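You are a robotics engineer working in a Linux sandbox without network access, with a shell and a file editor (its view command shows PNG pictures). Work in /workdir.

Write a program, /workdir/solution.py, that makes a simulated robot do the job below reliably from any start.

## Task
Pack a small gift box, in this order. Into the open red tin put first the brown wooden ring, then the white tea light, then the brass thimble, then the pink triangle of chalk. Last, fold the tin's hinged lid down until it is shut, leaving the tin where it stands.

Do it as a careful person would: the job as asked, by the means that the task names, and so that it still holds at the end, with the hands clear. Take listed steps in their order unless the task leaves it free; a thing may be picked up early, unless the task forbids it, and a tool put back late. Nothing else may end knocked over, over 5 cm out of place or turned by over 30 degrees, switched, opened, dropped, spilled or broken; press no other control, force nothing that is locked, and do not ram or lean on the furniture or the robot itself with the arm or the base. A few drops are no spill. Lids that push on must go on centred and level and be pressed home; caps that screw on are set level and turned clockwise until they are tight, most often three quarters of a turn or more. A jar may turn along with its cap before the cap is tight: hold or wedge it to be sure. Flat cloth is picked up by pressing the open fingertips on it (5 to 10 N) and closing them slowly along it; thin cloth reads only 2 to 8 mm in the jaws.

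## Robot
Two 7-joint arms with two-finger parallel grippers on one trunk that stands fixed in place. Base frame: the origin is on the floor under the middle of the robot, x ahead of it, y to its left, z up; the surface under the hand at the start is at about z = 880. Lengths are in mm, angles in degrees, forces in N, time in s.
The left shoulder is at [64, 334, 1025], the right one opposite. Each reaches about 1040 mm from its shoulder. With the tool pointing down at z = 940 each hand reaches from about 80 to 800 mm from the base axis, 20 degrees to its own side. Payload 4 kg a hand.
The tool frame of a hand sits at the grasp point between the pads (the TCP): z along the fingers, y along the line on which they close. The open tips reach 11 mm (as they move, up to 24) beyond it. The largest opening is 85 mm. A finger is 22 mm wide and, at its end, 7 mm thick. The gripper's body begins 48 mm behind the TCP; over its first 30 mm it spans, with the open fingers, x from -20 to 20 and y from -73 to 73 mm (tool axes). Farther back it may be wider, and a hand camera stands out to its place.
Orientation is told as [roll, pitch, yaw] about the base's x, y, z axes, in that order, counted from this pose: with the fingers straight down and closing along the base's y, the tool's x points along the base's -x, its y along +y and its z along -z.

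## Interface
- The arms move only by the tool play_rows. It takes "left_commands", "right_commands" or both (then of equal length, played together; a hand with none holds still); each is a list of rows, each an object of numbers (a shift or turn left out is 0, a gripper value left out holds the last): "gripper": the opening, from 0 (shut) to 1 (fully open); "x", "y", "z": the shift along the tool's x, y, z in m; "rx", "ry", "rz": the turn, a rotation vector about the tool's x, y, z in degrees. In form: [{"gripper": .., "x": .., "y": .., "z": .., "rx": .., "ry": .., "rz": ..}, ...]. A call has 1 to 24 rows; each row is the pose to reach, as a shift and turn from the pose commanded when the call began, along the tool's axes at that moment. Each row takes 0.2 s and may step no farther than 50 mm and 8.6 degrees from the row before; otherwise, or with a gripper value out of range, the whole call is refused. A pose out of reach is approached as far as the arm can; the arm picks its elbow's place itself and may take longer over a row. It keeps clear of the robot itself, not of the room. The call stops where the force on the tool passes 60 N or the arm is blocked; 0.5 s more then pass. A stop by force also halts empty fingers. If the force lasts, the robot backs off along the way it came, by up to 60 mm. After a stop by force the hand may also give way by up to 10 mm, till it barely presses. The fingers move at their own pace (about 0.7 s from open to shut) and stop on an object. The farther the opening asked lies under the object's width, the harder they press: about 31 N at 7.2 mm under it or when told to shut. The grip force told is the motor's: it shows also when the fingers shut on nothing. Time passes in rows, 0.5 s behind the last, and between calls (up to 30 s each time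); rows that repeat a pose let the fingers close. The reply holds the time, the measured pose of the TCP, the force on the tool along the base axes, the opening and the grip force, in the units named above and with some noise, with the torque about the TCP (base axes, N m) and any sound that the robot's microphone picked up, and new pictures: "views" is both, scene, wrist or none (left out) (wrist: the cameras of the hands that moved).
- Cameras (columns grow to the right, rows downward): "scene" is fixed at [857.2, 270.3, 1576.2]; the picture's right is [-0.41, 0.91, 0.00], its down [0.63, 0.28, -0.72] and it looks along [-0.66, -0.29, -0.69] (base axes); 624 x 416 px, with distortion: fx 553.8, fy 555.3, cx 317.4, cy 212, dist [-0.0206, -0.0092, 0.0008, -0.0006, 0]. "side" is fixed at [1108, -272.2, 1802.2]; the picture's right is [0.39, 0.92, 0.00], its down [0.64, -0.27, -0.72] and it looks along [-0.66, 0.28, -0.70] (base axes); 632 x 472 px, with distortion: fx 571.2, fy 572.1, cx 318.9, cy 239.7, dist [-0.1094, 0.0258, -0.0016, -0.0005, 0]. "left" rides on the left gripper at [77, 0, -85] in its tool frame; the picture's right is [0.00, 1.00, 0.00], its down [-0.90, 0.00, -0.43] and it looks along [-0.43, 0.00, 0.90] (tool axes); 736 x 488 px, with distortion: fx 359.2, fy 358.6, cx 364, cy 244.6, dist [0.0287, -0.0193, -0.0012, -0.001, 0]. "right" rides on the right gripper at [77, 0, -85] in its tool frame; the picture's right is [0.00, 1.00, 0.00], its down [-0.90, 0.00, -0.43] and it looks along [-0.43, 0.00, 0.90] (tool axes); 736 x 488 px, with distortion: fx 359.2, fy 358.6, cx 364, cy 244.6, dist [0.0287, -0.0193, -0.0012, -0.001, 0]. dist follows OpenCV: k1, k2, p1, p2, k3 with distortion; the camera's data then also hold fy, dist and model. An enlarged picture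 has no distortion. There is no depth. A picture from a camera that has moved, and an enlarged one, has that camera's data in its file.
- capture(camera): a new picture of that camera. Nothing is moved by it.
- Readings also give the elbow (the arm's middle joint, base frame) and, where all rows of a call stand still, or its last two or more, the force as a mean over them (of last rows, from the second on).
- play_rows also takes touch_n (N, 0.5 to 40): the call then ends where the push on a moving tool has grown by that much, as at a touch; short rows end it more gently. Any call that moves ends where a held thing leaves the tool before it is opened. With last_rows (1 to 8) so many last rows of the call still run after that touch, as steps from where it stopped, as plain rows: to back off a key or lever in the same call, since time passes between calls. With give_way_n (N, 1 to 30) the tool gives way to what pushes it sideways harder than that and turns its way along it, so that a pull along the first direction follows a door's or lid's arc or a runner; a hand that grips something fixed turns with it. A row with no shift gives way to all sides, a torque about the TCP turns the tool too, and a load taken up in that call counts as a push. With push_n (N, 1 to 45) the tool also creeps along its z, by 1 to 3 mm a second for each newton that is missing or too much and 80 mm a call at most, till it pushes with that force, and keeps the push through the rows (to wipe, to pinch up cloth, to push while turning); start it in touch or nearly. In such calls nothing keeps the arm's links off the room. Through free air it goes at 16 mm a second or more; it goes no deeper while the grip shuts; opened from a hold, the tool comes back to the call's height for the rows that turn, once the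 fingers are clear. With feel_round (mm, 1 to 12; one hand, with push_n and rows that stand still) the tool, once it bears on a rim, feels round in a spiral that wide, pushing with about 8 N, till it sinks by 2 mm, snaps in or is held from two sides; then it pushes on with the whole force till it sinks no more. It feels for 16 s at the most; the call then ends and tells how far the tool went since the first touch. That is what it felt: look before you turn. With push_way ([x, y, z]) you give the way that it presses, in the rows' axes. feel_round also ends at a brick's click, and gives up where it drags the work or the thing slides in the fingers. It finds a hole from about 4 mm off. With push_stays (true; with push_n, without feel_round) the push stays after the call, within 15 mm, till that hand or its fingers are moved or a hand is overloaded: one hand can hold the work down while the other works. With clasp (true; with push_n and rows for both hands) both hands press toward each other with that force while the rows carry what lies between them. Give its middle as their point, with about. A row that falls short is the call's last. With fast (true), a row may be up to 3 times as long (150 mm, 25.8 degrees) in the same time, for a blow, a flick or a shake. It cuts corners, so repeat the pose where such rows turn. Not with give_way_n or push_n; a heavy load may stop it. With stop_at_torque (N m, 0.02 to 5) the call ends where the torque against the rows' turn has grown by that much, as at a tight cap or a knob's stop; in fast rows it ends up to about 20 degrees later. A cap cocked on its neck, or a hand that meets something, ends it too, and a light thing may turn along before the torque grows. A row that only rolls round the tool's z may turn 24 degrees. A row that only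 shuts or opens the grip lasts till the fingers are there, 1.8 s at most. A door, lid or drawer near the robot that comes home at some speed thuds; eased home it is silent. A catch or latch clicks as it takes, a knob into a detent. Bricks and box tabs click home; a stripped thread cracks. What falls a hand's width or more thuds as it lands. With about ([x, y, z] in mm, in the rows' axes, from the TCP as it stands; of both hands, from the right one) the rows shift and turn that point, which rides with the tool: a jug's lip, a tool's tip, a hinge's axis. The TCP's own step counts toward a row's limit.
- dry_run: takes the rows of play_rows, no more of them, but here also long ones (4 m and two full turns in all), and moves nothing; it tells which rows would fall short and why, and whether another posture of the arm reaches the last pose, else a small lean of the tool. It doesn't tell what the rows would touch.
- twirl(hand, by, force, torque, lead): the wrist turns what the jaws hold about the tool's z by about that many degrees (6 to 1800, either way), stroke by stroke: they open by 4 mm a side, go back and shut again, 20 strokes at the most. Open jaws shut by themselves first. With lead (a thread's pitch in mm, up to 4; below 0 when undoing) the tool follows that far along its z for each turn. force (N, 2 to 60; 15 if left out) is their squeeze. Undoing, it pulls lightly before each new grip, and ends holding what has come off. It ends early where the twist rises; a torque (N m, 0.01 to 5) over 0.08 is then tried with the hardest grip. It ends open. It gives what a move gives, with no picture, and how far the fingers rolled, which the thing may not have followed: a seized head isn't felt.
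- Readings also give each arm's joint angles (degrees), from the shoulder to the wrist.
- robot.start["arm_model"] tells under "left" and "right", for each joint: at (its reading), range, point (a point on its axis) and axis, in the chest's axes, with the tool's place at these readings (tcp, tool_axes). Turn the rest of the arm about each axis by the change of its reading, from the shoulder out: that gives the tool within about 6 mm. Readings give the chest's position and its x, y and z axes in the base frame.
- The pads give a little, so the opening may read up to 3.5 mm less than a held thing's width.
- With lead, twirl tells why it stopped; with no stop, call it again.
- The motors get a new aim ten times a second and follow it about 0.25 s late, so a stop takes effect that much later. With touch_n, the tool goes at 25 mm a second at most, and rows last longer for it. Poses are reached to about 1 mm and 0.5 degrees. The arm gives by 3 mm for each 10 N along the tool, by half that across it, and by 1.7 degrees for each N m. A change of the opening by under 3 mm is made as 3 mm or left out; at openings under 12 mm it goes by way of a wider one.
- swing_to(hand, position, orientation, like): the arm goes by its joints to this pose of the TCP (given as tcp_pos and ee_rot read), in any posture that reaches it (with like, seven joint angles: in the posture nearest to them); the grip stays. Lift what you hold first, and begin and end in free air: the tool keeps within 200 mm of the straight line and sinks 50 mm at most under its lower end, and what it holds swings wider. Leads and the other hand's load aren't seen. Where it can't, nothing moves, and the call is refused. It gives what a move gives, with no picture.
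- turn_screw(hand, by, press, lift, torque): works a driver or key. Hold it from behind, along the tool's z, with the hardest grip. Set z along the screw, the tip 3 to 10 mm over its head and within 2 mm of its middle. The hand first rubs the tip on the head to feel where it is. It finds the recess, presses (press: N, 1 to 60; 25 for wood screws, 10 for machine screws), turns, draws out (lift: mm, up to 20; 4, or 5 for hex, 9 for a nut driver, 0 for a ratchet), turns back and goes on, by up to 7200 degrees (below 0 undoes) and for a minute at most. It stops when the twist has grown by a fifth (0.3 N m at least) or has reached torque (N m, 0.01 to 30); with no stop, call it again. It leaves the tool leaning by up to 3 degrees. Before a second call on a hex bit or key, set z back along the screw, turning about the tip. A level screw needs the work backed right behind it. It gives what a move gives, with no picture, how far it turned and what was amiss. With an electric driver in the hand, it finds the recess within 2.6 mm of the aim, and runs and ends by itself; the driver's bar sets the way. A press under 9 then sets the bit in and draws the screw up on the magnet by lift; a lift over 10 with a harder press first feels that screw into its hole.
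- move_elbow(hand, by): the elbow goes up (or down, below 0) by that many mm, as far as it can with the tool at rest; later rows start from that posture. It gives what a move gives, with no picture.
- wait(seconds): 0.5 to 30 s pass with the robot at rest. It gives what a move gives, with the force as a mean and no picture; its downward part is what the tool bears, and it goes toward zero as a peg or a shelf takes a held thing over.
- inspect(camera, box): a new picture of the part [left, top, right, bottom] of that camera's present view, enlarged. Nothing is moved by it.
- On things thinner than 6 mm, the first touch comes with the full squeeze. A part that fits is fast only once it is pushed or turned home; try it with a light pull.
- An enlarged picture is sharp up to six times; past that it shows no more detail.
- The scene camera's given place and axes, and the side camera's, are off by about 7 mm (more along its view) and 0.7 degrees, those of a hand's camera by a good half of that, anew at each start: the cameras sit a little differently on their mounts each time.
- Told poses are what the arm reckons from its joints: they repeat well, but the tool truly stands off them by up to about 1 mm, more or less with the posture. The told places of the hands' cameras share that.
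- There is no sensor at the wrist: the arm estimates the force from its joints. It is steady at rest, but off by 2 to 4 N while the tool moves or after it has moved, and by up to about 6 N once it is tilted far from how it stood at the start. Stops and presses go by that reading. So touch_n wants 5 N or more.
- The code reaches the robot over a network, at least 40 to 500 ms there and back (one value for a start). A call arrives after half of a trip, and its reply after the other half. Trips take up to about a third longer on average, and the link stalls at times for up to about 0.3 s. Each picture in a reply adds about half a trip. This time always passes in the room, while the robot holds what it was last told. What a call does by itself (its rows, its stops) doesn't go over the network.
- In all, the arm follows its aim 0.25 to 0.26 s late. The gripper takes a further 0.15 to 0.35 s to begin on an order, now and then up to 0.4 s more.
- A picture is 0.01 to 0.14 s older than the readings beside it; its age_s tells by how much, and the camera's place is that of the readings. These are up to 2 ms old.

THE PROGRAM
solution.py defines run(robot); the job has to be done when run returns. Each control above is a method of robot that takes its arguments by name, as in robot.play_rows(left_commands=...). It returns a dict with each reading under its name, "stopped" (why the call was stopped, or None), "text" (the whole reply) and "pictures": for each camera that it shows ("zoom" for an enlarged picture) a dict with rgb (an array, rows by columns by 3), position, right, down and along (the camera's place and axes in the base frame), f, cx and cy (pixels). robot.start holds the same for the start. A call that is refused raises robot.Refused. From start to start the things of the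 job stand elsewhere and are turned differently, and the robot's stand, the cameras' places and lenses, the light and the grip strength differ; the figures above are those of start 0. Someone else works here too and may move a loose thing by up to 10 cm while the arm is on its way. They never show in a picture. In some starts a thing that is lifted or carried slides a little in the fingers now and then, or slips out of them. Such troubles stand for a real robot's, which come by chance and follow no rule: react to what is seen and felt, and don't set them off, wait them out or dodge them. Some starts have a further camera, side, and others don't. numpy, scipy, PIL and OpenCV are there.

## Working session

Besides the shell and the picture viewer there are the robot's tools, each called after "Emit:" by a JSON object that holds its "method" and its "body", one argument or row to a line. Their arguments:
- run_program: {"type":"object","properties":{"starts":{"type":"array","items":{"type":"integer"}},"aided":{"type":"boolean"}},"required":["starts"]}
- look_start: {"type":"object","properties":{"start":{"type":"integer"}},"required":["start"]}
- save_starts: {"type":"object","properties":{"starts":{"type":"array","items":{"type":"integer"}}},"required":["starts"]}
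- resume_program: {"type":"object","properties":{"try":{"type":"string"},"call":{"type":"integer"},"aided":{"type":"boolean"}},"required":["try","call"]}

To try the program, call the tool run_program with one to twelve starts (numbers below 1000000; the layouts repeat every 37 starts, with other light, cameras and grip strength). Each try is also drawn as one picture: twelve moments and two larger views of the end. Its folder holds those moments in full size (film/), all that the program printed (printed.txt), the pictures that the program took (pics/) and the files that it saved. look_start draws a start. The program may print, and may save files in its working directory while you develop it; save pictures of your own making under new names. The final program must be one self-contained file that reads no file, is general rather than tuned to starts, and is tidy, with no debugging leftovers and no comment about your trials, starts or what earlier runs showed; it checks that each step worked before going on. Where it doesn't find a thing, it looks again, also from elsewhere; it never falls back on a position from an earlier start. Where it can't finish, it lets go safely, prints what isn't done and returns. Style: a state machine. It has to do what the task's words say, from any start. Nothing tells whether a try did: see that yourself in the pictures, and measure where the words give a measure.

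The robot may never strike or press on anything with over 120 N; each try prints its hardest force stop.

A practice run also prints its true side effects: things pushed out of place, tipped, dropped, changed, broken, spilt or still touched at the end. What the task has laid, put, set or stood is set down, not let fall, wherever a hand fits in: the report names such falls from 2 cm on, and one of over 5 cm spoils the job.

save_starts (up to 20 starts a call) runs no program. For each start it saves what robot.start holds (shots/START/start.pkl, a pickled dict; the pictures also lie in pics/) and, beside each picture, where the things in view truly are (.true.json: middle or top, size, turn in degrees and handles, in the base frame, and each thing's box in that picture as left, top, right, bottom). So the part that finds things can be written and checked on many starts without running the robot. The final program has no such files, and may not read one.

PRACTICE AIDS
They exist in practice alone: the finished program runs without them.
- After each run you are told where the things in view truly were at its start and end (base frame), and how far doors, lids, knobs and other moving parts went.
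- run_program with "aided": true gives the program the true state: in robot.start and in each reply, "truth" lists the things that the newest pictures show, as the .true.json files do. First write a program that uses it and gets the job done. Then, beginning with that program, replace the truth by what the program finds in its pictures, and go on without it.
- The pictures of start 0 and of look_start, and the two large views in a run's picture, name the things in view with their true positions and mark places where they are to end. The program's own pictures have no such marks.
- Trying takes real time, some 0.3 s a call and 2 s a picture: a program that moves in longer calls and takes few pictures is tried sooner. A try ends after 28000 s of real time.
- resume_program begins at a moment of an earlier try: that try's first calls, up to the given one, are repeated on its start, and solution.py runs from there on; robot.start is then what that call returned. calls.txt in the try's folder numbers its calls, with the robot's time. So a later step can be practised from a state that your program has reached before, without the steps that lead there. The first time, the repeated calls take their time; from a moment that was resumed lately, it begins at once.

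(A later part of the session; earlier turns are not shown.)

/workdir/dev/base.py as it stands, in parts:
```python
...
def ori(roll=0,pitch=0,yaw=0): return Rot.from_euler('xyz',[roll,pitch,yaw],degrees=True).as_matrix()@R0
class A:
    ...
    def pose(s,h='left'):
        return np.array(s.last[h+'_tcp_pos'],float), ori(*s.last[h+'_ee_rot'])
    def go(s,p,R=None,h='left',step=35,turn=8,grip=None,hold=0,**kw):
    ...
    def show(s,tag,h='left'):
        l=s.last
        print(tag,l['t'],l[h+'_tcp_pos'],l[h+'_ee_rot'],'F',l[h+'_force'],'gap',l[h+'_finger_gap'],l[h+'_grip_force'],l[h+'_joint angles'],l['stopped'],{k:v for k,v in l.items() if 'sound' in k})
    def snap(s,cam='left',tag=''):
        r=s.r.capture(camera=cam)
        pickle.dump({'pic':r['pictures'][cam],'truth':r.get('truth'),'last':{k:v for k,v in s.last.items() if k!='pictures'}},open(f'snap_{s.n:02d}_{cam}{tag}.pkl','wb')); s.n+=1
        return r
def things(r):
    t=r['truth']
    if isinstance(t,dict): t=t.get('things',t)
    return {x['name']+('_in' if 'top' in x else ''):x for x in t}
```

```bash
cd /workdir; head -c 4000 runs/004_start0/printed.txt; cd runs/004_start0/pics; ls; python3 -c "
import cv2,numpy as np,glob
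f=sorted(glob.glob('*left.png'))[2:]+glob.glob('*zoom.png')
a=[cv2.resize(cv2.imread(x),(640,424)) for x in f]
while len(a)<6: a.append(a[0]*0)
cv2.imwrite('/workdir/dev/m1.png',np.vstack([np.hstack(a[:3]),np.hstack(a[3:6])]))"
```

```text
probe [490.0, 0.3, 1020.5] [-0.4, 1.2, -1.9] lid 92.0 [547.0, 0.0, 940.0] [[553.0, 0.0, 1041.0]] [500.0, 0.0, 910.0] 0 None []
probe [493.2, -0.3, 1018.7] [-0.1, 1.7, -1.8] lid 92.0 [547.0, 0.0, 940.0] [[553.0, 0.0, 1041.0]] [500.0, 0.0, 910.0] 0 None []
probe [495.3, -0.3, 1020.7] [-0.9, 2.1, -2.2] lid 92.0 [547.0, 0.0, 940.0] [[553.0, 0.0, 1041.0]] [500.0, 0.0, 910.0] 0 None []
probe [499.4, 0.5, 1020.1] [-0.4, 1.5, -1.7] lid 92.0 [547.0, 0.0, 940.0] [[553.0, 0.0, 1041.0]] [500.0, 0.0, 910.0] 0 None []
probe [501.9, -0.6, 1020.4] [-0.3, 1.8, -1.7] lid 92.0 [547.0, 0.0, 940.0] [[553.0, 0.0, 1041.0]] [500.0, 0.0, 910.0] 0 None []
probe [505.3, 0.5, 1020.3] [-1.2, 1.4, -1.2] lid 92.0 [547.0, 0.0, 940.0] [[553.0, 0.0, 1041.0]] [500.0, 0.0, 910.0] 0 None []
probe [507.8, -0.1, 1018.8] [-0.9, 1.8, -0.8] lid 92.0 [547.0, 0.0, 940.0] [[553.0, 0.0, 1041.0]] [500.0, 0.0, 910.0] 0 None []
probe [510.3, 0.2, 1020.4] [-1.1, 0.2, -1.2] lid 92.0 [547.0, 0.0, 940.0] [[553.0, 0.0, 1041.0]] [500.0, 0.0, 910.0] 0 None []
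probe [514.9, -0.4, 1020.9] [-0.3, 0.9, -1.6] lid 92.0 [547.0, 0.0, 940.0] [[553.0, 0.0, 1041.0]] [500.0, 0.0, 910.0] 0 None []
probe [516.5, 0.5, 1019.3] [-0.4, 1.4, -1.4] lid 92.0 [547.0, 0.0, 940.0] [[553.0, 0.0, 1041.0]] [500.0, 0.0, 910.0] 0 None []
probe [520.0, 0.6, 1019.6] [0.7, 1.2, -1.6] lid 92.0 [547.0, 0.0, 940.0] [[553.0, 0.0, 1041.0]] [500.0, 0.0, 910.0] 0 None []
probe [491.4, 0.4, 960.8] [1.3, 1.0, -1.7] lid 92.0 [547.0, 0.0, 940.0] [[553.0, 0.0, 1041.0]] [500.0, 0.0, 910.0] 0 None []
probe [494.2, -0.7, 959.7] [0.6, 1.5, -0.9] lid 92.0 [547.0, 0.0, 940.0] [[553.0, 0.0, 1041.0]] [500.0, 0.0, 910.0] 0 None []
probe [496.6, 0.6, 959.7] [0.6, 0.5, -2.1] lid 92.0 [547.0, 0.0, 940.0] [[553.0, 0.0, 1041.0]] [500.0, 0.0, 910.0] 0 None []
probe [498.1, 0.1, 960.4] [0.7, 0.4, -2.0] lid 92.3 [547.0, 0.0, 940.0] [[553.0, 0.0, 1041.0]] [500.0, 0.0, 910.0] 0 None []
probe [499.6, -0.4, 960.2] [0.2, 0.2, -2.2] lid 92.7 [547.0, 0.0, 940.0] [[554.0, 0.0, 1041.0]] [500.0, 0.0, 910.0] 0 None []
probe [502.0, 1.0, 959.3] [-0.1, -0.1, -2.1] lid 94.0 [547.0, 0.0, 940.0] [[556.0, 0.0, 1041.0]] [500.0, 0.0, 910.0] 0 None []
probe [491.7, -0.5, 912.6] [0.2, 0.5, -1.9] lid 94.0 [547.0, 0.0, 940.0] [[556.0, 0.0, 1041.0]] [500.0, 0.0, 910.0] 0 None []
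probe [494.5, 0.2, 912.2] [0.1, 0.7, -1.0] lid 94.0 [547.0, 0.0, 940.0] [[556.0, 0.0, 1041.0]] [500.0, 0.0, 910.0] 0 None []
probe [495.7, -0.1, 911.7] [-0.3, 1.2, -1.4] lid 94.0 [547.0, 0.0, 940.0] [[556.0, 0.0, 1041.0]] [500.0, 0.0, 910.0] 0 None []
probe [498.2, 0.2, 911.9] [0.5, 0.8, -1.6] lid 95.4 [547.0, 0.0, 940.0] [[559.0, 0.0, 1041.0]] [500.0, 0.0, 910.0] 0 None []
probe [499.9, -0.1, 912.4] [0.0, 0.9, -1.4] lid 95.9 [547.0, 0.0, 940.0] [[560.0, 0.0, 1041.0]] [500.0, 0.0, 910.0] 0 None []
ang 120 [602.4, -0.3, 1030.3] [1.3, 1.3, -1.0] lid 96.3 [547.0, 0.0, 940.0] [[560.0, 0.0, 1041.0]] [500.0, 0.0, 910.0] 0 None []
ang 110 [591.2, -0.1, 1038.0] [1.0, 1.3, -1.7] lid 96.3 [547.0, 0.0, 940.0] [[560.0, 0.0, 1041.0]] [500.0, 0.0, 910.0] 0 None []
ang 100 [578.1, 0.1, 1041.7] [-0.1, 1.3, -1.0] lid 96.3 [547.0, 0.0, 940.0] [[560.0, 0.0, 1041.0]] [500.0, 0.0, 910.0] 0 None []
ang 90 [563.1, -0.5, 1044.2] [0.5, 0.9, -0.9] lid 89.7 [547.0, 0.0, 940.0] [[549.0, 0.0, 1042.0]] [500.0, 0.0, 910.0] 0 None []
ang 85 [558.0, 0.8, 1043.7] [0.6, 1.5, -1.2] lid 85.9 [547.0, 0.0, 940.0] [[542.0, 0.0, 1041.0]] [500.0, 0.0, 910.0] 0 None []
ang 80 [549.8, -0.6, 1043.8] [1.1, 2.5, -2.3] lid 80.0 [547.0, 0.0, 940.0] [[532.0, 0.0, 1040.0]] [500.0, 0.0, 910.0] 0 None []
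ang 70 [536.5, -0.2, 1042.0] [2.4, 1.5, -1.7] lid 70.6 [547.0, 0.0, 940.0] [[515.0, 0.0, 1036.0]] [500.0, 0.0, 910.0] 0 None []
ang 60 [523.0, -0.2, 1035.9] [1.5, 1.7, -0.9] lid 60.0 [547.0, 0.0, 940.0] [[498.0, 0.0, 1029.0]] [500.0, 0.0, 910.0] 0 None []
ang 50 [511.2, 0.6, 1028.7] [1.2, 1.1, -1.2] lid 50.0 [547.0, 0.0, 940.0] [[484.0, 0.0, 1019.0]] [500.0, 0.0, 910.0] 0 None []
ang 40 [500.1, 0.1, 1020.4] [0.7, 0.1, 0.2] lid 40.1 [547.0, 0.000_left.json
000_left.png
000_right.json
000_right.png
000_scene.json
000_scene.png
000_side.json
000_side.png
003_left.json
003_left.png
048_left.json
048_left.png
053_left.json
053_left.png
062_left.json
062_left.png
065_left.json
065_left.png
066_zoom.json
066_zoom.png
```

View /workdir/dev/m1.png

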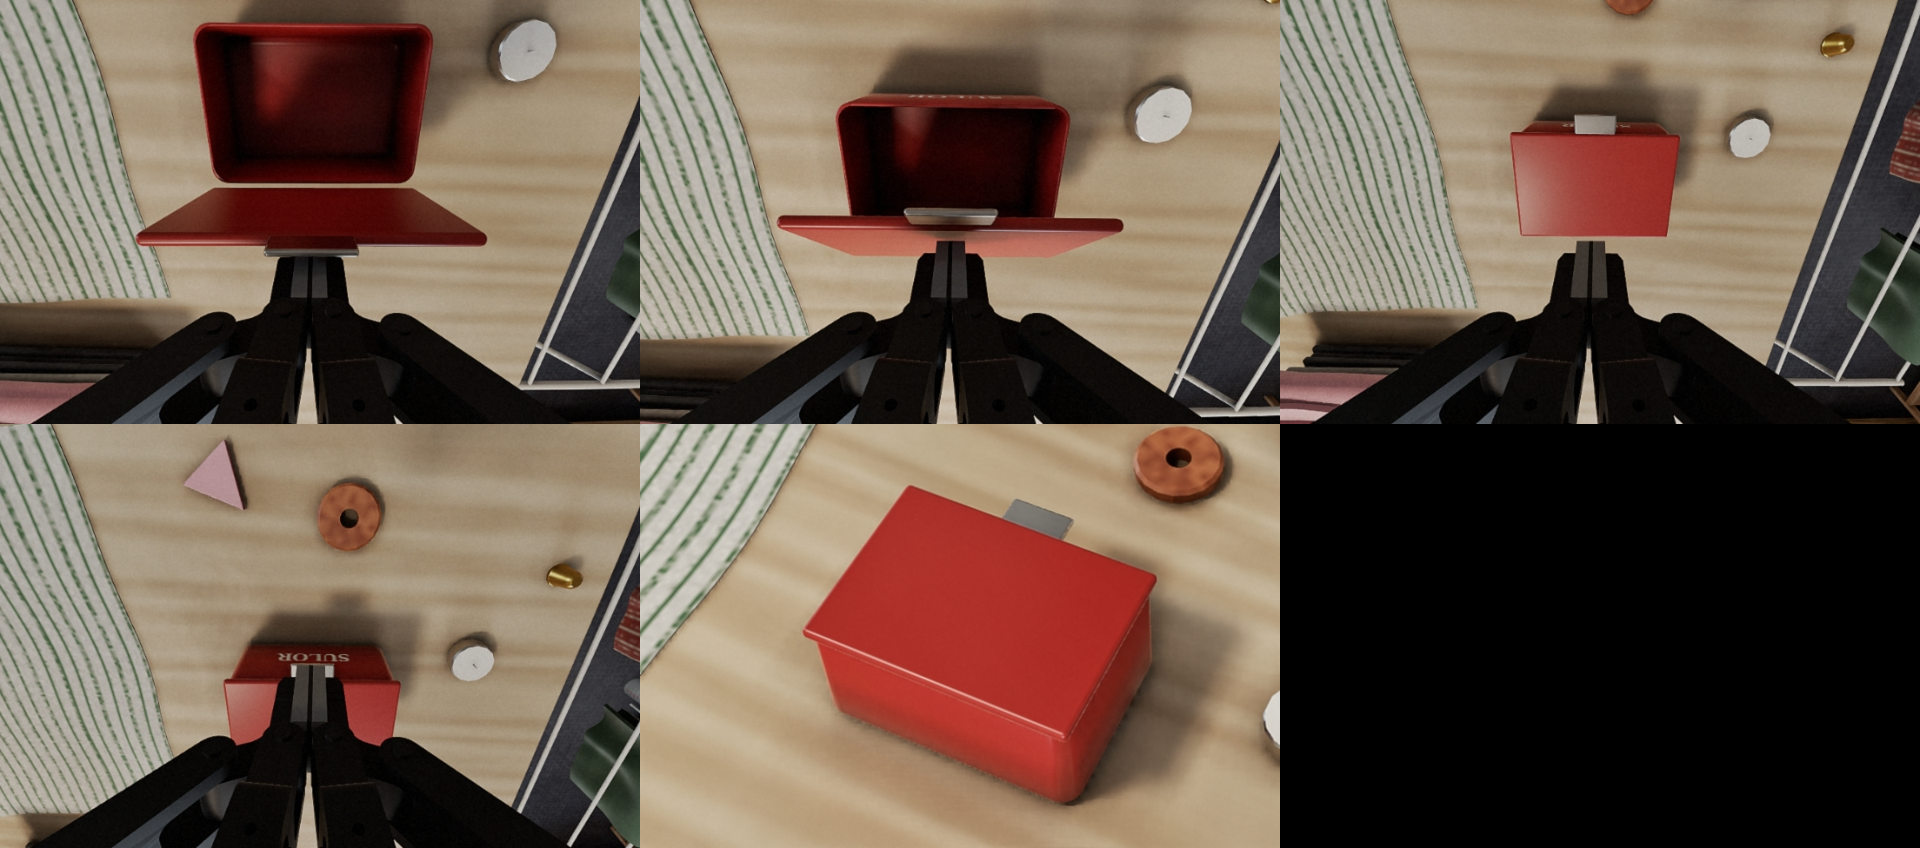

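```bash
cd /workdir; cat dev/base.py > solution.py; cat >> solution.py <<'E'
def run(robot):
    a=A(robot)
    def tin(): return np.array(things(a.last)['red hinged tin']['centre'])
    def lid(): return things(a.last)['red hinged tin lid']
    a.go([400,100,1100],ori(),grip=0)
    a.go([400,-200,1150],ori(),'right')
    a.go([400,-120,1150],ori(0,0,-90)@Rot.from_euler('y',-55,degrees=True).as_matrix(),'right'); a.show('r','right'); a.snap('right')
    a.go([400,-200,1150],ori(),'right')
    a.go([330,-330,1200],ori(),'right')
    c=tin()
    a.go([c[0]-20,c[1],1100],ori(),grip=0); a.snap()
    for d,ext in ((10,8),(20,8),(26,8),(30,9),(34,12),(38,16),(42,22),(46,28),(50,31),(54,32)):
        for sgn in (1,-1):
            c=tin(); z=940-d+23.7
            a.go([c[0]-18,c[1],z],ori())
            a.go([c[0]-18,c[1]+sgn*(62-ext+2),z],ori(),step=4)
            p,_=a.pose(); c2=tin()
            print('side d',round(940+23.7-p[2],1),'rel',round(p[1]-c2[1],1),'moved',c2-c,things(a.last)['red hinged tin']['yaw'])
    for d in (10,25,40,54):
        c=tin(); z=940-d+23.7
        a.go([c[0]-18,c[1],z],ori())
        a.go([c[0]-35,c[1],z],ori(),step=4)
        p,_=a.pose(); c2=tin()
        print('front d',round(940+23.7-p[2],1),'rel',round(p[0]-c2[0],1),'moved',c2-c)
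    c=tin()
    a.go([c[0]-18,c[1],1100],ori())
    def reset():
        c=tin(); p,R=a.pose()
        a.go([p[0],p[1],1110],R); a.go([c[0]+110,c[1],1110],R); a.go([c[0]+110,c[1],1044],R); a.go([c[0]+64,c[1],1044],R,step=6)
        a.go([c[0]+80,c[1],1110],R); a.go([p[0]-10,p[1],1110],R)
    for yaw in (0,90,180):
        a.go([c[0]-20,c[1],1110],ori(0,0,yaw/2)); a.go([c[0]-20,c[1],1110],ori(0,0,yaw))
        ext=8 if yaw!=90 else 25
        for z in (1020,1005,995,985,975,965,950,930):
            if lid()['now']>97: reset()
            hx=lid()['handles'][0][0]; l0=lid()['now']
            x=hx-(ext+45 if yaw!=0 else ext+25)
            if z<968: 
                if yaw!=180: continue
                x=min(x,c[0]-62)
            p,_=a.pose(); a.go([x,c[1],p[2]],ori(0,0,yaw)); a.go([x,c[1],z],ori(0,0,yaw),touch_n=8)
            if a.last['stopped'] or lid()['now']>l0+.2: print('hit on the way down',yaw,z,a.last['left_tcp_pos'],lid()['now']); l0=lid()['now']
            for i in range(22):
                x+=4; a.go([x,c[1],z],ori(0,0,yaw))
                if lid()['now']>l0+.3: break
            p,_=a.pose(); ext=lid()['handles'][0][0]-p[0]
            print('yaw',yaw,'handle behind tcp',round(lid()['handles'][0][2]-p[2]),'ext',round(ext,1),lid()['now'],tin())
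        p,R=a.pose(); a.go([p[0]-10,p[1],p[2]],R); a.go([p[0]-10,p[1],1110],R)
E
```

```text
(no output)
```

Emit:
{"method": "run_program", "body": {
  "starts": [0],
  "aided": true
}}

```text
start 0: the program ran to its end; ended at 672 s after 524 calls; force stops 0; side effects: tin was pushed out of place; picture: runs/005_start0/film.png
truly, at the start (base frame, mm): cedar ring middle [346.0, 26.0, 885.0], turned 47.0 degrees; red hinged tin top [500.0, 0.0, 884.0], turned -90.0 degrees; tea light middle [467.0, 144.0, 887.0], turned 13.0 degrees; thimble middle [389.0, 203.0, 890.0], turned -153.0 degrees; tailors chalk middle [327.0, -65.0, 883.0], turned -50.0 degrees; red hinged tin lid middle [551.0, 0.0, 988.0], turned to 92.0 degrees (shut 0.0, open 105.0); red hinged tin middle [500.0, 0.0, 910.0], turned -90.0 degrees; striped tea towel middle [499.0, -310.0, 881.0], its own corners [[719.0, -446.0, 881.0], [691.0, -146.0, 881.0], [289.0, -180.0, 881.0], [318.0, -480.0, 881.0]], 100% lying open
truly, at the end (base frame, mm): cedar ring middle [412.0, -22.0, 885.0], turned 42.0 degrees; red hinged tin top [637.0, -5.0, 884.0], turned -90.0 degrees; tea light middle [467.0, 144.0, 887.0], turned 13.0 degrees; thimble middle [389.0, 203.0, 890.0], turned -153.0 degrees; tailors chalk middle [327.0, -65.0, 883.0], turned -50.0 degrees; red hinged tin lid middle [699.0, -5.0, 986.0], turned to 105.0 degrees (shut 0.0, open 105.0); red hinged tin middle [637.0, -5.0, 910.0], turned -90.0 degrees; ironing press plug middle [305.0, -560.0, 928.0], turned 90.0 degrees; striped tea towel middle [499.0, -310.0, 881.0], its own corners [[719.0, -446.0, 881.0], [691.0, -146.0, 881.0], [289.0, -180.0, 881.0], [318.0, -480.0, 881.0]], 100% lying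 open; ironing press cord middle [547.0, -550.0, 895.0]
truly, parts that move: red hinged tin lid turns from 0 (shut) to 105 (open) degrees: 92 at the start, 91.9 to 105 on the way, 105 at the end
r 5.7 [399.7, -149.0, 1150.3] [-13.2, -35.2, -49.9] F [-0.7, -1.5, 0.5] gap 85.3 0.1 [47.3, 20.2, -6.6, 74.2, 33.2, 107.0, 75.8] None {}
side d 9.3 rel 50.8 moved [-1.  5.  0.] -91.0
side d 8.7 rel -49.8 moved [-1. -7.  0.] -89.0
side d 20.0 rel 49.5 moved [-1.  6.  0.] -90.0
side d 20.0 rel -49.0 moved [-1. -7.  0.] -89.0
side d 26.8 rel 50.3 moved [-1.  6.  0.] -90.0
side d 25.9 rel -49.3 moved [-1. -7.  0.] -89.0
side d 29.7 rel 49.8 moved [-1.  5.  0.] -90.0
side d 30.1 rel -48.6 moved [-1. -6.  0.] -89.0
side d 34.1 rel 48.9 moved [-1.  3.  0.] -89.0
side d 33.3 rel -48.4 moved [ 0. -4.  0.] -89.0
side d 37.6 rel 48.8 moved [0. 0. 0.] -89.0
side d 38.6 rel -48.3 moved [-1.  0.  0.] -89.0
side d 41.8 rel 40.8 moved [0. 0. 0.] -89.0
side d 40.7 rel -42.4 moved [0. 0. 0.] -89.0
side d 46.1 rel 33.3 moved [-1.  3.  0.] -90.0
side d 44.8 rel -35.2 moved [ 0. -1.  0.] -90.0
side d 49.5 rel 30.9 moved [0. 2. 0.] -90.0
side d 48.9 rel -30.6 moved [-1. -3.  0.] -89.0
side d 54.0 rel 27.7 moved [-2.  4.  0.] -91.0
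side d 52.9 rel -27.0 moved [-1. -5.  0.] -89.0
front d 9.8 rel -30.6 moved [-4.  0.  0.]
front d 25.0 rel -31.4 moved [-4.  0.  0.]
front d 40.0 rel -29.6 moved [-5. -1.  0.]
front d 53.6 rel -28.3 moved [-6.  0.  0.]
yaw 0 handle behind tcp 21 ext 16.2 93.3 [466.  -7. 910.]
yaw 0 handle behind tcp 36 ext 17.9 94.3 [466.  -7. 910.]
yaw 0 handle behind tcp 46 ext 19.3 95.2 [468.  -6. 910.]
yaw 0 handle behind tcp 56 ext 21.3 95.6 [496.  -6. 910.]
yaw 0 handle behind tcp 65 ext 22.7 95.7 [561.  -6. 910.]
yaw 90 handle behind tcp 21 ext 33.2 98.2 [561.  -6. 910.]
yaw 90 handle behind tcp 17 ext 35.2 105.0 [572.  -6. 922.]
yaw 90 handle behind tcp 18 ext 42.2 105.0 [577.  -6. 926.]
yaw 90 handle behind tcp 19 ext 48.9 105.0 [581.  -6. 928.]
yaw 90 handle behind tcp 18 ext 57.3 105.0 [586.  -6. 930.]
yaw 180 handle behind tcp 8 ext 30.4 105.0 [574.  -6. 919.]
yaw 180 handle behind tcp 34 ext 29.6 105.0 [605.  -7. 910.]
yaw 180 handle behind tcp 46 ext 32.2 105.0 [620.  -6. 910.]
yaw 180 handle behind tcp 57 ext 34.5 105.0 [629.  -6. 910.]
yaw 180 handle behind tcp 65 ext 38.6 105.0 [637.  -5. 910.]
yaw 180 handle behind tcp 73 ext 219.8 105.0 [637.  -5. 910.]
yaw 180 handle behind tcp 88 ext 219.1 105.0 [637.  -5. 910.]
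yaw 180 handle behind tcp 109 ext 219.9 105.0 [637.  -5. 910.]
```

```bash
cd /workdir; ls runs/005_start0/pics
```

```text
000_left.json
000_left.png
000_right.json
000_right.png
000_scene.json
000_scene.png
000_side.json
000_side.png
005_right.json
005_right.png
010_left.json
010_left.png
```

View /workdir/runs/005_start0/film.png

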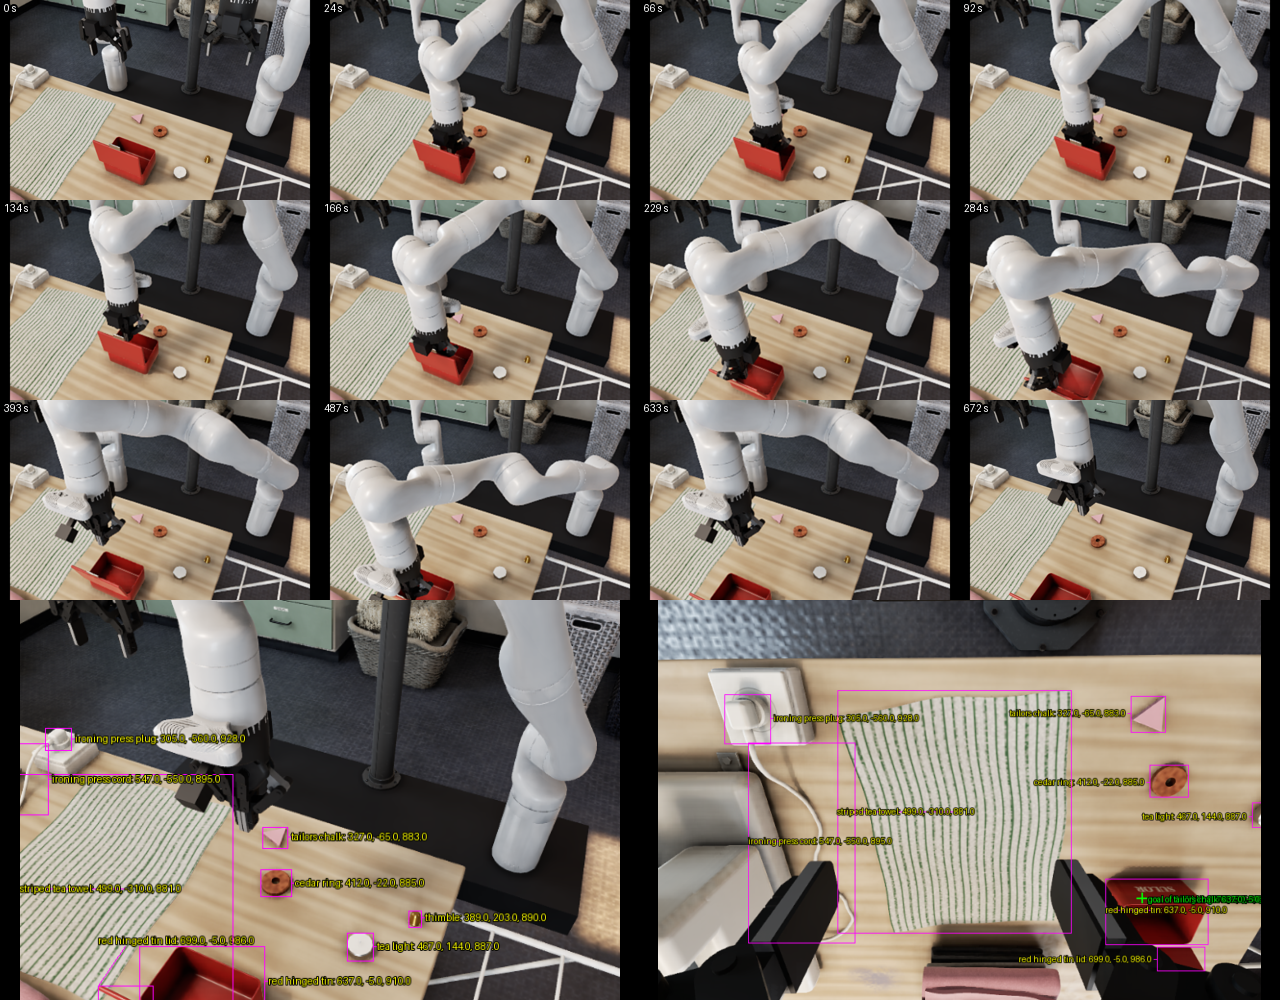

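View /workdir/runs/005_start0/pics/005_right.png

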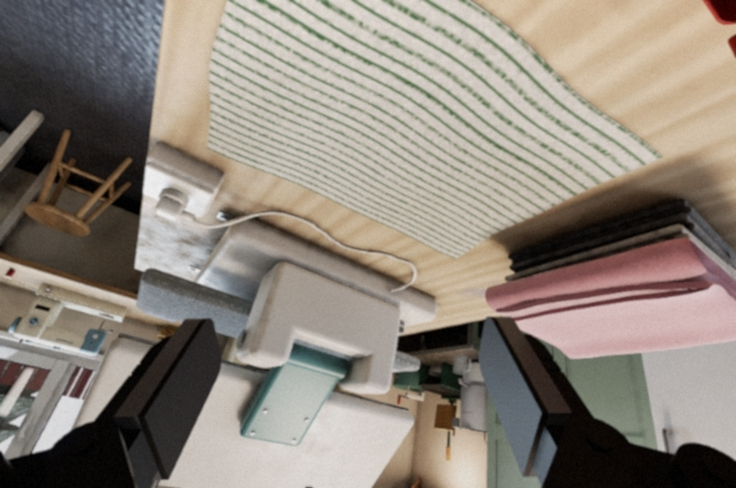

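```bash
cd /workdir; cat dev/base.py > solution.py; cat >> solution.py <<'E'
def proj(pic,P):
    d=np.array(P)-pic['position']; z=d@pic['along']
    return pic['cx']+pic['f']*(d@pic['right'])/z, pic['cy']+pic['f']*(d@pic['down'])/z
def run(robot):
    a=A(robot)
    def tin(): return np.array(things(a.last)['red hinged tin']['centre'])
    def lid(): return things(a.last)['red hinged tin lid']
    a.go([330,-330,1200],ori(),'right')
    c=tin()
    sp=robot.start['pictures']['scene']
    for yaw,g in ((0,50),(90,50)):
        a.go([330,60,1000],ori(0,0,yaw),grip=g,hold=2); a.show('pose')
        u,v=proj(sp,[330,60,1060])
        r=robot.inspect(camera='scene',box=[int(u-120),int(max(0,v-80)),int(u+120),int(max(0,v-80)+160)])
        pickle.dump({'pic':r['pictures']['zoom'],'last':{k:v for k,v in a.last.items() if k!='pictures'}},open(f'zoom{yaw}.pkl','wb'))
    a.go([c[0]-60,c[1],1110],ori(0,0,90),grip=0); a.snap()
    for yaw,z,ext in ((45,950,55),(135,1000,60),(180,1000,30),(180,985,85),(180,970,95),(180,930,110)):
        p,R=a.pose(); a.go([p[0]-20,p[1],p[2]],R); a.go([p[0]-20,p[1],1110],R)
        hx=lid()['handles'][0][0]; l0=lid()['now']
        x=hx-ext-25
        a.go([x,c[1],1110],ori(0,0,yaw)); a.go([x,c[1],z],ori(0,0,yaw),touch_n=8)
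        if a.last['stopped'] or lid()['now']>l0+.2: print('hit on the way down',yaw,z,a.last['left_tcp_pos'],lid()['now']); continue
        for i in range(20):
            x+=4; a.go([x,c[1],z],ori(0,0,yaw))
            if lid()['now']>l0+.3 or np.abs(tin()-c).max()>1: break
        p,_=a.pose(); ext=lid()['handles'][0][0]-p[0]
        print('yaw',yaw,'handle behind tcp',round(lid()['handles'][0][2]-p[2]),'ext',round(ext,1),lid()['now'],tin())
    p,R=a.pose(); a.go([p[0]-20,p[1],p[2]],R); a.go([p[0]-20,p[1],1110],R)
    a.go([660,60,1110],ori(0,0,90))
    for th in (30,45,55,65):
        R=ori(0,0,30)@Rot.from_euler('y',-th,degrees=True).as_matrix()
        print('z axis',R[:,2],'x axis',R[:,0])
        a.go([660,130,990],R); a.go([660,130,880],R,touch_n=7,step=6); a.show('lean %d'%th)
        a.go([660,130,990],R)
E
```

```text
(no output)
```

Emit:
{"method": "run_program", "body": {
  "starts": [2],
  "aided": true
}}

```text
start 2: the program ran to its end; ended at 184 s after 121 calls; force stops 1, the hardest at 184 N; side effects: tin tipped; tin was pushed out of place; picture: runs/006_start2/film.png
truly, at the start (base frame, mm): cedar ring middle [452.0, -114.0, 885.0], turned -105.0 degrees; red hinged tin top [500.0, 0.0, 884.0], turned -90.0 degrees; tea light middle [350.0, 38.0, 887.0], turned 58.0 degrees; thimble middle [366.0, -120.0, 890.0], turned -16.0 degrees; tailors chalk middle [385.0, 205.0, 883.0], turned -136.0 degrees; red hinged tin lid middle [551.0, 0.0, 988.0], turned to 92.0 degrees (shut 0.0, open 105.0); red hinged tin middle [500.0, 0.0, 910.0], turned -90.0 degrees; striped tea towel middle [500.0, -310.0, 881.0], its own corners [[720.0, -446.0, 881.0], [691.0, -146.0, 881.0], [289.0, -180.0, 881.0], [318.0,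 -480.0, 881.0]], 100% lying open
truly, at the end (base frame, mm): cedar ring middle [452.0, -114.0, 885.0], turned -105.0 degrees; red hinged tin top [532.0, -19.0, 925.0], turned -81.0 degrees; tea light middle [350.0, 38.0, 887.0], turned 58.0 degrees; thimble middle [366.0, -120.0, 890.0], turned -16.0 degrees; tailors chalk middle [385.0, 205.0, 883.0], turned -136.0 degrees; red hinged tin lid middle [591.0, -10.0, 927.0], turned to 0.0 degrees (shut 0.0, open 105.0); red hinged tin middle [558.0, -15.0, 925.0], turned -81.0 degrees; ironing press plug middle [305.0, -560.0, 928.0], turned 90.0 degrees; striped tea towel middle [500.0, -310.0, 881.0], its own corners [[720.0, -446.0, 881.0], [691.0, -146.0, 881.0], [289.0, -180.0, 881.0], [318.0, -480.0, 881.0]], 100% lying open; ironing press cord middle [547.0, -550.0, 895.0]; folded hand towel middle [838.0, -277.0, 966.0], its own corners [[759.0, -388.0, 985.0], [735.0, -377.0, 978.0], [931.0, -380.0, 963.0], [913.0, -385.0, 971.0]], 19% lying open; folded hand towel middle [837.0, -272.0, 932.0], turned 90.0 degrees; folded hand towel middle [841.0, -269.0, 897.0], turned 88.0 degrees
truly, parts that move: red hinged tin lid turns from 0 (shut) to 105 (open) degrees: 92 at the start, -0 to 96.1 on the way, 0 at the end
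pose 4.9 [329.6, 60.4, 999.7] [-0.1, -0.1, 0.1] F [-0.5, 0.8, 0.2] gap 50.4 0.0 [9.0, 18.5, -47.0, 99.7, 14.6, 68.0, 119.8] None {}
pose 9.2 [330.2, 59.7, 1000.5] [0.3, 0.0, 89.9] F [0.6, 0.6, -0.3] gap 50.4 0.1 [22.4, 15.3, -28.3, 99.6, 7.6, 67.3, 37.3] None {}
yaw 45 handle behind tcp 91 ext 55.6 94.0 [500.   0. 910.]
yaw 135 handle behind tcp 41 ext 37.7 94.6 [500.   0. 910.]
yaw 180 handle behind tcp 41 ext 19.0 95.0 [502.   0. 911.]
yaw 180 handle behind tcp 56 ext 30.4 95.0 [501.   0. 910.]
yaw 180 handle behind tcp 70 ext 40.3 95.0 [501.   0. 910.]
yaw 180 handle behind tcp 112 ext 113.7 95.0 [504.   0. 910.]
z axis [ 0.4330127  0.25      -0.8660254] x axis [-0.75      -0.4330127 -0.5      ]
lean 30 167.6 [661.3, 129.7, 996.9] [-1.0, -26.7, 30.1] F [0.0, 1.4, 1.6] gap 0.0 31.1 [26.6, 36.0, -4.2, 71.1, 28.6, 60.9, 109.0] stopped in row 3 (left hand): the force on the tool changed by as much as was asked; the commanded pose now lies on the row's line, as far along as the tool got {}
z axis [ 0.61237244  0.35355339 -0.70710678] x axis [-0.61237244 -0.35355339 -0.70710678]
lean 45 172.1 [671.1, 130.3, 1023.5] [-7.0, -40.5, 36.8] F [0.8, 1.0, 0.5] gap 0.0 31.0 [35.5, 32.6, 2.8, 80.2, 43.2, 52.6, 89.7] stopped in row 3 (left hand): the force on the tool changed by as much as was asked; the commanded pose now lies on the row's line, as far along as the tool got {}
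z axis [ 0.70940648  0.40957602 -0.57357644] x axis [-0.49673176 -0.28678822 -0.81915204]
lean 55 178.2 [662.5, 132.6, 938.9] [-0.8, -50.9, 31.4] F [0.1, 0.3, 0.0] gap 0.0 0.0 [48.7, 41.1, 16.0, 91.8, 58.8, 43.3, 67.8] stopped in row 11 (left hand): the force on the tool changed by as much as was asked; the commanded pose now lies on the row's line, as far along as the tool got {}
z axis [ 0.78488557  0.45315389 -0.42261826] x axis [-0.36599815 -0.21130913 -0.90630779]
lean 65 182.6 [660.5, 129.9, 976.2] [-0.8, -64.5, 30.8] F [-0.1, 1.2, -0.3] gap 0.0 0.0 [58.0, 42.9, 23.3, 96.0, 72.4, 47.4, 51.8] stopped in row 5 (left hand): the force on the tool changed by as much as was asked; the commanded pose now lies on the row's line, as far along as the tool got {}
```

```bash
cd /workdir; cat dev/base.py > dev/ov.py; cat >> dev/ov.py <<'E'
import cv2
out=[]
for y in (0,90):
    d=pickle.load(open(f'/workdir/runs/006_start2/zoom{y}.pkl','rb')); pic=d['pic']; l=d['last']
    im=cv2.resize(pic['rgb'][:,:,::-1],None,fx=1.5,fy=1.5,interpolation=cv2.INTER_CUBIC); im=(255*(im/255.)**0.6).astype(np.uint8)
    p=np.array(l['left_tcp_pos']);R=ori(*l['left_ee_rot'])
    def pr(P):
        q=p+R@np.array(P,float)-pic['position']; z=q@pic['along']
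        return int(1.5*(pic['cx']+pic['f']*(q@pic['right'])/z)),int(1.5*(pic['cy']+pic['f']*(q@pic['down'])/z))
    for u in range(-120,121,20):
        for z in range(-200,41,20):
            cv2.circle(im,pr([0,u,z] if y==0 else [u,0,z]),2,(0,0,255) if u==0 or z==0 else (0,255,0),-1)
    out.append(im)
cv2.imwrite('/workdir/dev/m1.png',np.hstack(out))
E
python3 dev/ov.py
```

```text
(no output)
```

View /workdir/dev/m1.png

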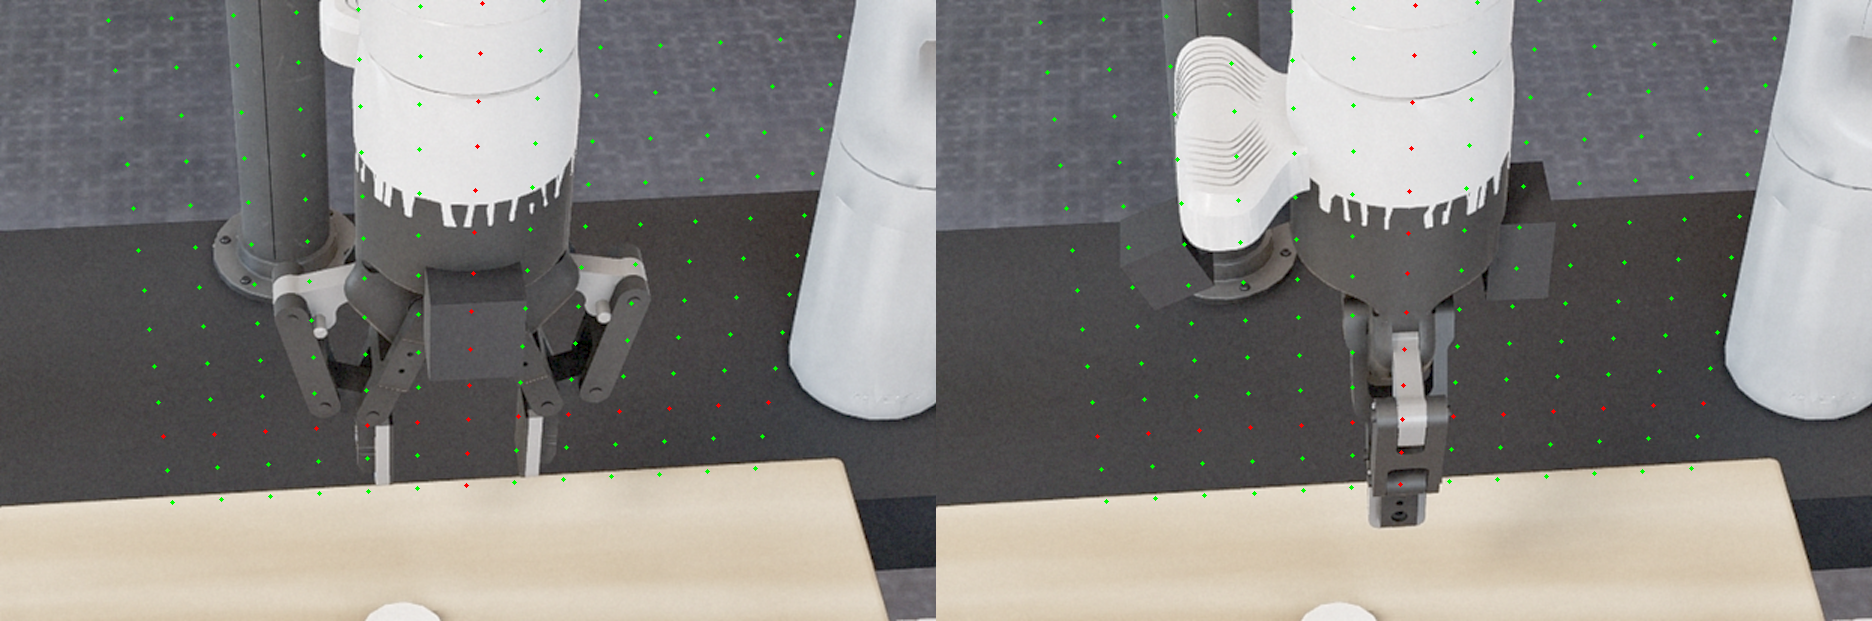

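```bash
cd /workdir; cat dev/base.py > solution.py; cat >> solution.py <<'E'
def run(robot):
    a=A(robot)
    T=things(robot.start); c=np.array(T['red hinged tin']['centre'])
    park={'left':([230,450,1250],30),'right':([230,-450,1250],-30)}
    for h,o,s in (('right','left',-1),('left','right',1)):
        a.go(park[o][0],ori(0,0,park[o][1]),o); a.show('park',o)
        a.go([c[0]-170,c[1]+30,1230],ori(),h); a.show('survey',h); a.snap(h,'_survey')
        for yaw in (0,90,180):
            a.go([c[0]-30,c[1]+s*15,1090],ori(0,0,s*yaw),h); a.show('cal',h); a.snap(h,'_cal')
        a.go([c[0]-30,c[1]+s*15,1090],ori(0,0,s*90),h)
        a.go([c[0]-30,c[1]+s*15,1090],ori(0,0,0),h)
        for n in ('cedar ring','tea light','thimble','tailors chalk'):
            p=np.array(T[n]['centre'])
            if (p[1]>0)==(h=='left'):
                a.go([p[0]+30,p[1],1085],ori(),h); a.snap(h,'_item')
                if p[0]<c[0]-110:
                    a.go([p[0],p[1],950],ori(),h,grip=60); a.snap(h,'_near'); a.go([p[0],p[1],1085],ori(),h,grip=85)
E
```

```text
(no output)
```

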